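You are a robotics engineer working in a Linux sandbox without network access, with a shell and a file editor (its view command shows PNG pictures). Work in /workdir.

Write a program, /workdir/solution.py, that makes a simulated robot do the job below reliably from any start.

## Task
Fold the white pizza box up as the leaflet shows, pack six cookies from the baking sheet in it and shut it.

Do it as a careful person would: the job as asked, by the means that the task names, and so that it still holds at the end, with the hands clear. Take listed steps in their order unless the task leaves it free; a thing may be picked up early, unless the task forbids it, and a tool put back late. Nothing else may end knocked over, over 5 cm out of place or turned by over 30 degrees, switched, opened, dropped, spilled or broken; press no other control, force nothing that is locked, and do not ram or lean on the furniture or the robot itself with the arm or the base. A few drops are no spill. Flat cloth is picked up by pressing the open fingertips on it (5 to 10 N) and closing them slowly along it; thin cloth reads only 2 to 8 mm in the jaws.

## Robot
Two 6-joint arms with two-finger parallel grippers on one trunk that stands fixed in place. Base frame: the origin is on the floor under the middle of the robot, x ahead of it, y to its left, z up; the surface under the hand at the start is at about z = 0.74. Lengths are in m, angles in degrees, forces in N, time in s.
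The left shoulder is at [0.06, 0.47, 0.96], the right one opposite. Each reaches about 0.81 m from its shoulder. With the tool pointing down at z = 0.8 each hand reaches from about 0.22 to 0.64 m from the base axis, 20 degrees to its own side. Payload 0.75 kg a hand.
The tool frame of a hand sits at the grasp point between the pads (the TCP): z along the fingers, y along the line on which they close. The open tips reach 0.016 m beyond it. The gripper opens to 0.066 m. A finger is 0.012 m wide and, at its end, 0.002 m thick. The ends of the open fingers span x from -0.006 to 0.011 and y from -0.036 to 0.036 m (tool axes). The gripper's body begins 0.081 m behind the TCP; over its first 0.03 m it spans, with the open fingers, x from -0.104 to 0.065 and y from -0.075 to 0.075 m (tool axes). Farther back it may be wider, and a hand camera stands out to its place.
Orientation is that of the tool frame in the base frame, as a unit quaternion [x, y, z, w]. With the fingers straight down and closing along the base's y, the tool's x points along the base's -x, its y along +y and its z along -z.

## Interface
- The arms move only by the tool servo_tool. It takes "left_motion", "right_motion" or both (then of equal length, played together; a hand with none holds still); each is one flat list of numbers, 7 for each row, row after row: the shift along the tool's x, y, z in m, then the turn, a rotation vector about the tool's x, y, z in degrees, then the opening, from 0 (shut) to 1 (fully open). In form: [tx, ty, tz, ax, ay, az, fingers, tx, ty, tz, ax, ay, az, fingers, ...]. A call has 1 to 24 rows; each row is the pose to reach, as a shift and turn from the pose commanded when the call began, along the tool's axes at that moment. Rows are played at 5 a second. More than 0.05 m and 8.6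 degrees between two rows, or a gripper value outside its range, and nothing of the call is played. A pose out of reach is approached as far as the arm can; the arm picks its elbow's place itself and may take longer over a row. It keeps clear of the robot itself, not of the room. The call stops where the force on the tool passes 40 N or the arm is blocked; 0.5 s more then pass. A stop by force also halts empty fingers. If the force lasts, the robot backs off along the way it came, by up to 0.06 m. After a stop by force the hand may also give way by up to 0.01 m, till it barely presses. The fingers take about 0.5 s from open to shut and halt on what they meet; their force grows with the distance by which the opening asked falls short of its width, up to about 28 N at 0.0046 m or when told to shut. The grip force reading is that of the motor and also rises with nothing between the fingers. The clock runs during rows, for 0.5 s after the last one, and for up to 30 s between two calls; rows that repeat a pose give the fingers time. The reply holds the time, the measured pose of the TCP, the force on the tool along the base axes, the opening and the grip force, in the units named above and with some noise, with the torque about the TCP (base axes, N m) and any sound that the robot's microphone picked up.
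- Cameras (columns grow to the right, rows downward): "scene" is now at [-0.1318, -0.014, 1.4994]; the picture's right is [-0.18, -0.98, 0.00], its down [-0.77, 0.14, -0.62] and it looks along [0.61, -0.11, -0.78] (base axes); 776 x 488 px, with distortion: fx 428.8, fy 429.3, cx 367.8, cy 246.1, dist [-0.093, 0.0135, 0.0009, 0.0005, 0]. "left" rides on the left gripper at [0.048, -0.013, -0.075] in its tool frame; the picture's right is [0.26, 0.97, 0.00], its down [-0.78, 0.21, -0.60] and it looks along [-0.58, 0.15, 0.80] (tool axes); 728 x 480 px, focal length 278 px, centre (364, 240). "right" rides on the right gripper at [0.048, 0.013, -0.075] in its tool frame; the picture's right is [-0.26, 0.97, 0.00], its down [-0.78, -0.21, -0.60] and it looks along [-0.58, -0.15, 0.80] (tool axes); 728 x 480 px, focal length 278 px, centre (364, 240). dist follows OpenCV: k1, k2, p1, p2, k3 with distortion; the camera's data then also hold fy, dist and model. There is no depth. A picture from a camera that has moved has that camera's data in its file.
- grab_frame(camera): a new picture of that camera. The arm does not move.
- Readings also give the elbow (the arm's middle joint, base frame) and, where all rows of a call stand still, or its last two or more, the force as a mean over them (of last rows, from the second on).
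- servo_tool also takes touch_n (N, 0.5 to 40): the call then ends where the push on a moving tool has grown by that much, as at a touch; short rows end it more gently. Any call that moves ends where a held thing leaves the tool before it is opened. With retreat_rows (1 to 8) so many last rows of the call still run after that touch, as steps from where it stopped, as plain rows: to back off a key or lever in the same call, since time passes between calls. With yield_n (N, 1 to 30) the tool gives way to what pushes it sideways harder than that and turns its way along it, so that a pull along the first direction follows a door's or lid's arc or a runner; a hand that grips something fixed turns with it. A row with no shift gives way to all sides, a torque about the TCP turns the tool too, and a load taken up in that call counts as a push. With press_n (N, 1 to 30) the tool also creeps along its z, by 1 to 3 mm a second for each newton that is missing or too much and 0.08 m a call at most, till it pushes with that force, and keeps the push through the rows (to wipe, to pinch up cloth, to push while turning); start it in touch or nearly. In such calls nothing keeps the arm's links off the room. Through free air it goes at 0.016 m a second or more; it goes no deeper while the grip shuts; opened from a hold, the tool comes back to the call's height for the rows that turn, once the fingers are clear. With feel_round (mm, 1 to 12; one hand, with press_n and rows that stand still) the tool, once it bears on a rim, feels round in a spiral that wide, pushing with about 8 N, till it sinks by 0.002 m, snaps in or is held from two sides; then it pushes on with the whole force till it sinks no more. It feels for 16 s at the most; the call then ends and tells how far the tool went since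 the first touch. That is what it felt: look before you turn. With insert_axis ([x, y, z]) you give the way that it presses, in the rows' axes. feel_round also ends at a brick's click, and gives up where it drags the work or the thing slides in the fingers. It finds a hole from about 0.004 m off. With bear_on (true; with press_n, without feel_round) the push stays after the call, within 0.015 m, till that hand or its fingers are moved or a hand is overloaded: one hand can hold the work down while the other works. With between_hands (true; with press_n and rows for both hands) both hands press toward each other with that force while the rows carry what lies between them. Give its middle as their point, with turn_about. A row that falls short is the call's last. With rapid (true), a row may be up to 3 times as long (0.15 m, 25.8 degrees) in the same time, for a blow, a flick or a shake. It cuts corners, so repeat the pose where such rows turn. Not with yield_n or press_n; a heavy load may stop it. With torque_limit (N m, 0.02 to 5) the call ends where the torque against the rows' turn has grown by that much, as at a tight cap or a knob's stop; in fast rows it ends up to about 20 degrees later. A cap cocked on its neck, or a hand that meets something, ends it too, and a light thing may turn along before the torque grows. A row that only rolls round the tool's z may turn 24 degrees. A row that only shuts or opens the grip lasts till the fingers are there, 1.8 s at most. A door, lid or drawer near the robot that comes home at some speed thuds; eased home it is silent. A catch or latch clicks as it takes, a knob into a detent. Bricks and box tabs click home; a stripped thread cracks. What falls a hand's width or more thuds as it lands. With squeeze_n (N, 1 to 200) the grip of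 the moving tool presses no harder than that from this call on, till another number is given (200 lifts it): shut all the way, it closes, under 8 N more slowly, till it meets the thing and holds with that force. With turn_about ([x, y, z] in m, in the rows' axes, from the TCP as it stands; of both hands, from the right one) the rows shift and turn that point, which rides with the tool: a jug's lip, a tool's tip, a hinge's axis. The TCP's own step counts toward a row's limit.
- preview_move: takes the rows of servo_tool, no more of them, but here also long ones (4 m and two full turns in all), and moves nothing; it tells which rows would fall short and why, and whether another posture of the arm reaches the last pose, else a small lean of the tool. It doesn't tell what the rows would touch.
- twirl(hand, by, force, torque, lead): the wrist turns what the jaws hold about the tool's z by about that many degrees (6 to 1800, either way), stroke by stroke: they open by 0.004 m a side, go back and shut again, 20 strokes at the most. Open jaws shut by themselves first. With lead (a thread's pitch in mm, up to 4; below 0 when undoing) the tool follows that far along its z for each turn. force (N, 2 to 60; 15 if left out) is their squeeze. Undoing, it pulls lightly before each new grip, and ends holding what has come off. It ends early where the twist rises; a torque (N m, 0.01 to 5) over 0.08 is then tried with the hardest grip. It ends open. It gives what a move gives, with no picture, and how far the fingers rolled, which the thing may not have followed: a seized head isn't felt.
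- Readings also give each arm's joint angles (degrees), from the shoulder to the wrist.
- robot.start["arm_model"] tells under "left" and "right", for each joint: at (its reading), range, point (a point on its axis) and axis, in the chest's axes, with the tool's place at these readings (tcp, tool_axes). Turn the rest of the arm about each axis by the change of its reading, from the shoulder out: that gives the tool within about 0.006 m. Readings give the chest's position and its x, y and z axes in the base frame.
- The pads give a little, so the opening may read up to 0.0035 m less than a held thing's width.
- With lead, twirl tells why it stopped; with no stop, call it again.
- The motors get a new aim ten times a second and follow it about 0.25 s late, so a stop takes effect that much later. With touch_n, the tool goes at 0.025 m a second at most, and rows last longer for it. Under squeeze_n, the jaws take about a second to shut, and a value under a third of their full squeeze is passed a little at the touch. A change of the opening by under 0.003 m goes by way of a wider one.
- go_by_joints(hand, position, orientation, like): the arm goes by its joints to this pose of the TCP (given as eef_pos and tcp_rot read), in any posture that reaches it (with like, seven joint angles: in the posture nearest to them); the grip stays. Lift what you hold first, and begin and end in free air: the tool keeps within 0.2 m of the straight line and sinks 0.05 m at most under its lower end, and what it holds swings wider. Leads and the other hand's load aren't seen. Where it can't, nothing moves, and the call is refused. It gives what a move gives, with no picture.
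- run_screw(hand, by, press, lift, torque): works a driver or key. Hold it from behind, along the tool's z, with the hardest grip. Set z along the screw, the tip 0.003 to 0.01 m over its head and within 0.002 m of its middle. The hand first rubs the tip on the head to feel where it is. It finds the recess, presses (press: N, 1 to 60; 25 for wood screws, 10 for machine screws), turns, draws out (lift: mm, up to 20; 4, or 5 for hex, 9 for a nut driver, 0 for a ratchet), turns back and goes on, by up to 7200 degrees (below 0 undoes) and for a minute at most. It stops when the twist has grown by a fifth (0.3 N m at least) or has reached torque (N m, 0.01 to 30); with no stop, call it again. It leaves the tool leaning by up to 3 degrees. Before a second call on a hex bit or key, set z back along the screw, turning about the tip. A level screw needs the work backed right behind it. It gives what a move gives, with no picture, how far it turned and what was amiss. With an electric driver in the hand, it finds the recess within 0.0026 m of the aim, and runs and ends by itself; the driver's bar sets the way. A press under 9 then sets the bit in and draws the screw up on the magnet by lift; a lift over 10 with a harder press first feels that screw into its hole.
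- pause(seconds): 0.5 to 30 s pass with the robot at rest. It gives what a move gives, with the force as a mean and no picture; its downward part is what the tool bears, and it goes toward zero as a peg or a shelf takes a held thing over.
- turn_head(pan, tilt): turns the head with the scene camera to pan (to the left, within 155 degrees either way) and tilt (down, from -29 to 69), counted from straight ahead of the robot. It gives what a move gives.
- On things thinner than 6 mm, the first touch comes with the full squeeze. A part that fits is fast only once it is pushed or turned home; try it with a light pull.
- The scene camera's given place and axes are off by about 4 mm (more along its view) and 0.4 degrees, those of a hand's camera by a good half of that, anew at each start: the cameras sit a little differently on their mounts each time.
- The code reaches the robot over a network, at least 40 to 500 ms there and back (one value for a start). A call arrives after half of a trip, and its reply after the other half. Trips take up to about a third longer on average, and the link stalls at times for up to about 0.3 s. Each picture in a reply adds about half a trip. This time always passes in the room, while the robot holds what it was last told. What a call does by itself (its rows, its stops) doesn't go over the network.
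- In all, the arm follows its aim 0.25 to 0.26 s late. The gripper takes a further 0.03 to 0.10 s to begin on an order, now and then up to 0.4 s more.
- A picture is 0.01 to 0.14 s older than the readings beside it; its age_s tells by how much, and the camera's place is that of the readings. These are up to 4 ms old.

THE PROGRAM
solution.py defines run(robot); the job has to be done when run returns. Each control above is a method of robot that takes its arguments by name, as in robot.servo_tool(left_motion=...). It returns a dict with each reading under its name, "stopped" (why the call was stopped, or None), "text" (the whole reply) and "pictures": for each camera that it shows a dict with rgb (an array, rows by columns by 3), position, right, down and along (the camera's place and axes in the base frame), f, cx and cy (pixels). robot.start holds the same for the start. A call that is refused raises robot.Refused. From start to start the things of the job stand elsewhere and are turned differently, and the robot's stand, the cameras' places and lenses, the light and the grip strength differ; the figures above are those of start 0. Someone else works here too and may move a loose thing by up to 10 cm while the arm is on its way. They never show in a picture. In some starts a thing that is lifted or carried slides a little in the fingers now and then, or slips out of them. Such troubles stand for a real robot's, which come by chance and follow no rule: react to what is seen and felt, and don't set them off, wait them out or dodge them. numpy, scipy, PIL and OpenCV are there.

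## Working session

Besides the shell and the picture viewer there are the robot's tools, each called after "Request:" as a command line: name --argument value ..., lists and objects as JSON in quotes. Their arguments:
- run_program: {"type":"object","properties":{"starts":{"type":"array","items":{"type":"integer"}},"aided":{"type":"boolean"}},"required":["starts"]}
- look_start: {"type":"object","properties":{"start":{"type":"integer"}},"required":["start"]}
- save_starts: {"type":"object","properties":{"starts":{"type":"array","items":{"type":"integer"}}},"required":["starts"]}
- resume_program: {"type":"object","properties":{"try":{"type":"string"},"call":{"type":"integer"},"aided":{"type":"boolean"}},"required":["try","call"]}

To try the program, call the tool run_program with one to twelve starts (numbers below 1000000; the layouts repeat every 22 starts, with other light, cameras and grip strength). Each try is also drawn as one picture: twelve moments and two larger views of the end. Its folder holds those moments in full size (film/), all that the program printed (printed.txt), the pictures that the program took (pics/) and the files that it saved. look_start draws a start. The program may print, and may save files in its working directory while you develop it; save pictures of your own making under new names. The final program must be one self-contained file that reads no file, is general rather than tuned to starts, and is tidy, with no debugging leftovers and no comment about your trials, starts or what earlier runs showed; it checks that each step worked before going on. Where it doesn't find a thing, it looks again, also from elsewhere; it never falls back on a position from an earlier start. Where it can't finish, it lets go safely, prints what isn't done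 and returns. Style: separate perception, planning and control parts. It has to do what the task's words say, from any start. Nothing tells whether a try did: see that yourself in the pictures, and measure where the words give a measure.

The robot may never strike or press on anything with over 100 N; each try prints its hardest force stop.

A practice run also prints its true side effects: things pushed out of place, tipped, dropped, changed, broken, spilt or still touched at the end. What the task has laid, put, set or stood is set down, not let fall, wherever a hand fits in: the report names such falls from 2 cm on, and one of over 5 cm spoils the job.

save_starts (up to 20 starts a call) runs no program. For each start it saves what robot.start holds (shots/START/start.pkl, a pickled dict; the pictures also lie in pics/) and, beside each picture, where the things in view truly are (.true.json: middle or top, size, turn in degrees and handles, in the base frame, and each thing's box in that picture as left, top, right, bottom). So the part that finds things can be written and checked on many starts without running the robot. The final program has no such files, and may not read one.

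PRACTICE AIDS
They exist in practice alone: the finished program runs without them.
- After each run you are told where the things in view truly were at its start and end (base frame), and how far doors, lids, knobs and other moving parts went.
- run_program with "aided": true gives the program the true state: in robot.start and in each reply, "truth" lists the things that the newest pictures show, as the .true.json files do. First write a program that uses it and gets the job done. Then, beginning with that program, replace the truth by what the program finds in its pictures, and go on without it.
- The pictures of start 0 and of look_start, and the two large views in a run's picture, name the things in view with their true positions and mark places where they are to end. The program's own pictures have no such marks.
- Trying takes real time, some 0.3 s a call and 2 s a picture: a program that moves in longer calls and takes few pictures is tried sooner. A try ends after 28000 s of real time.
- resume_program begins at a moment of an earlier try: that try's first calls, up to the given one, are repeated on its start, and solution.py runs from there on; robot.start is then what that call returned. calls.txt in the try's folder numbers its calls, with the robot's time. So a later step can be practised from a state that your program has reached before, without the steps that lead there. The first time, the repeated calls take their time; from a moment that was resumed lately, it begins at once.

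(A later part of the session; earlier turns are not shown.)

View /workdir/v/ends083.png

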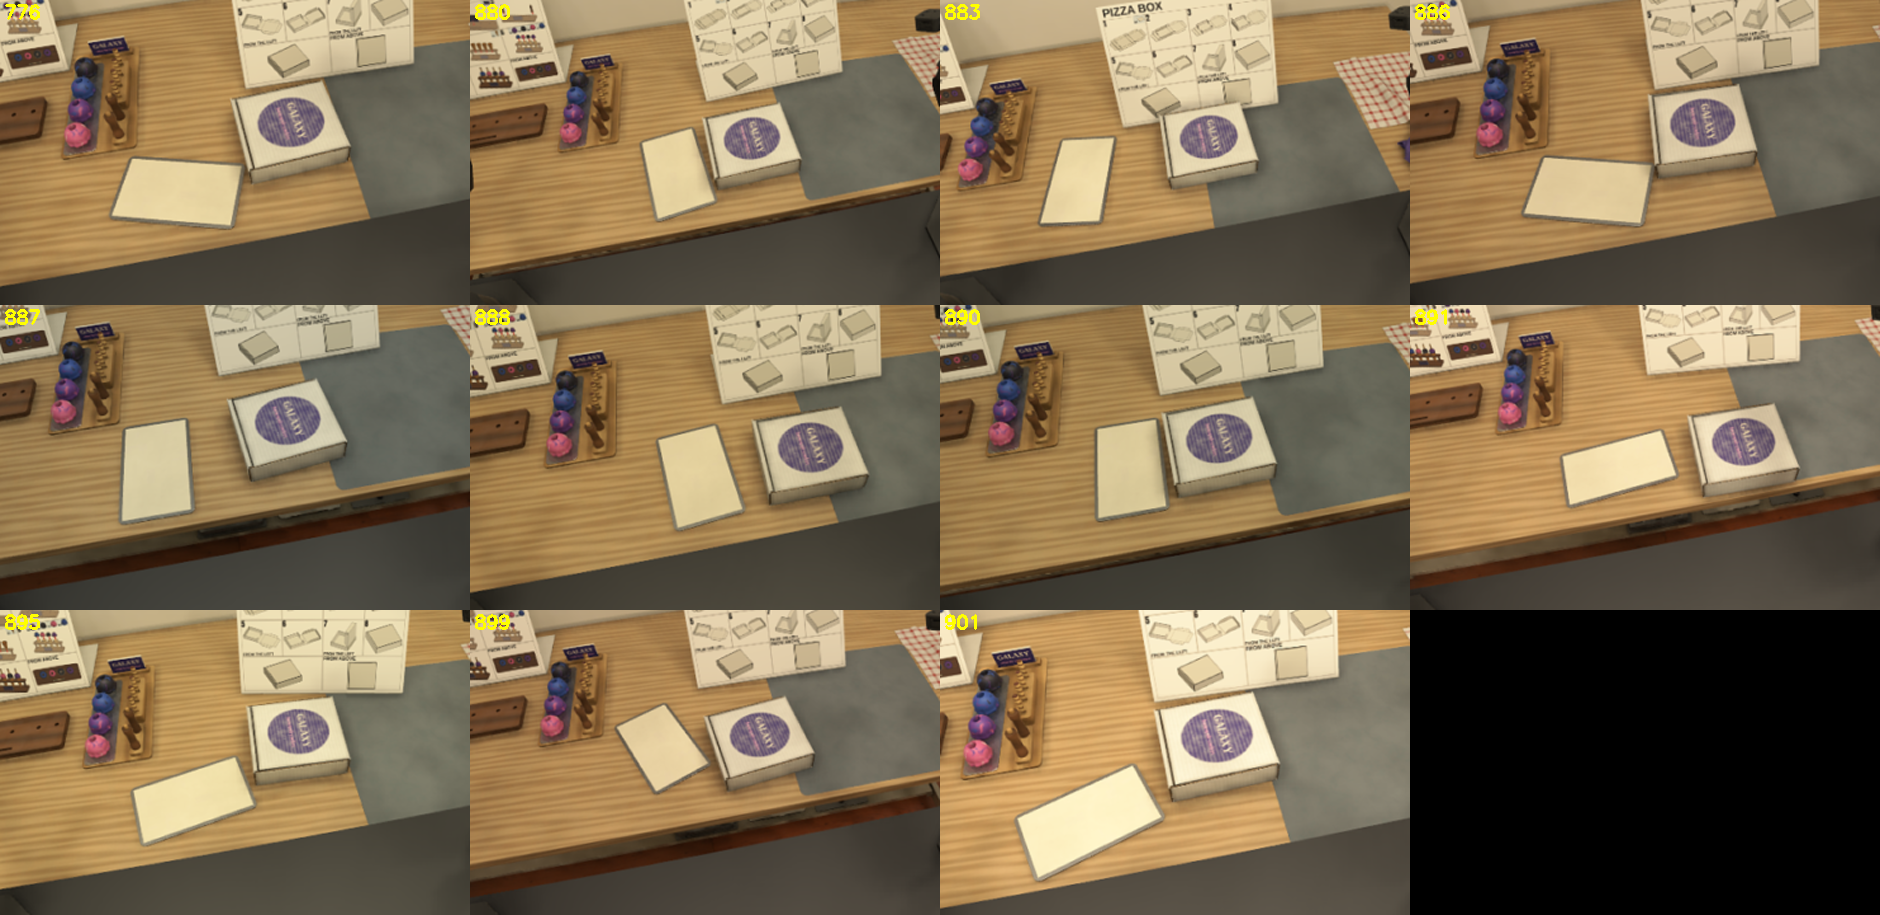

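View /workdir/v/trays083.png

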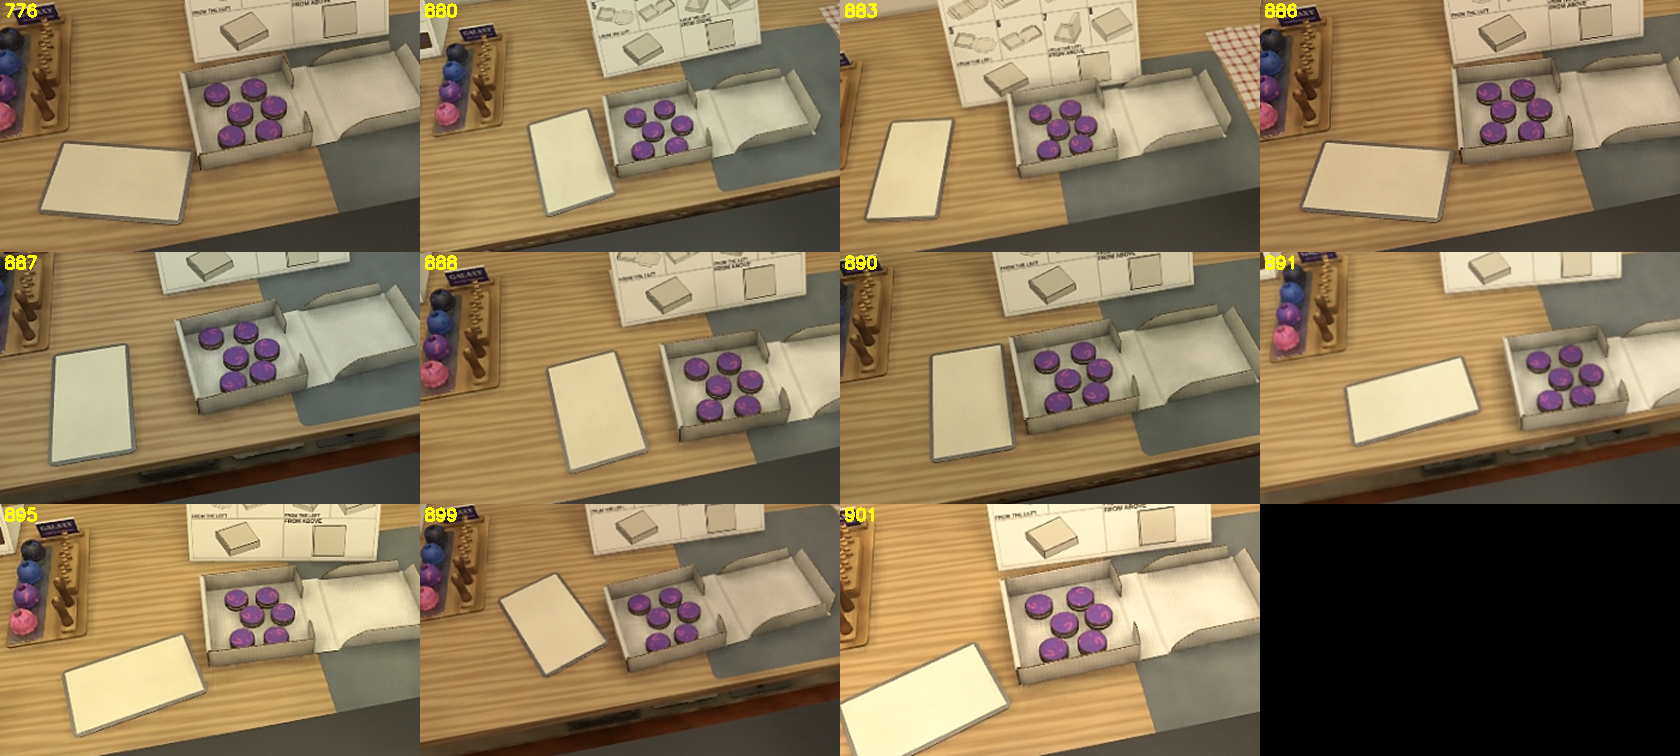

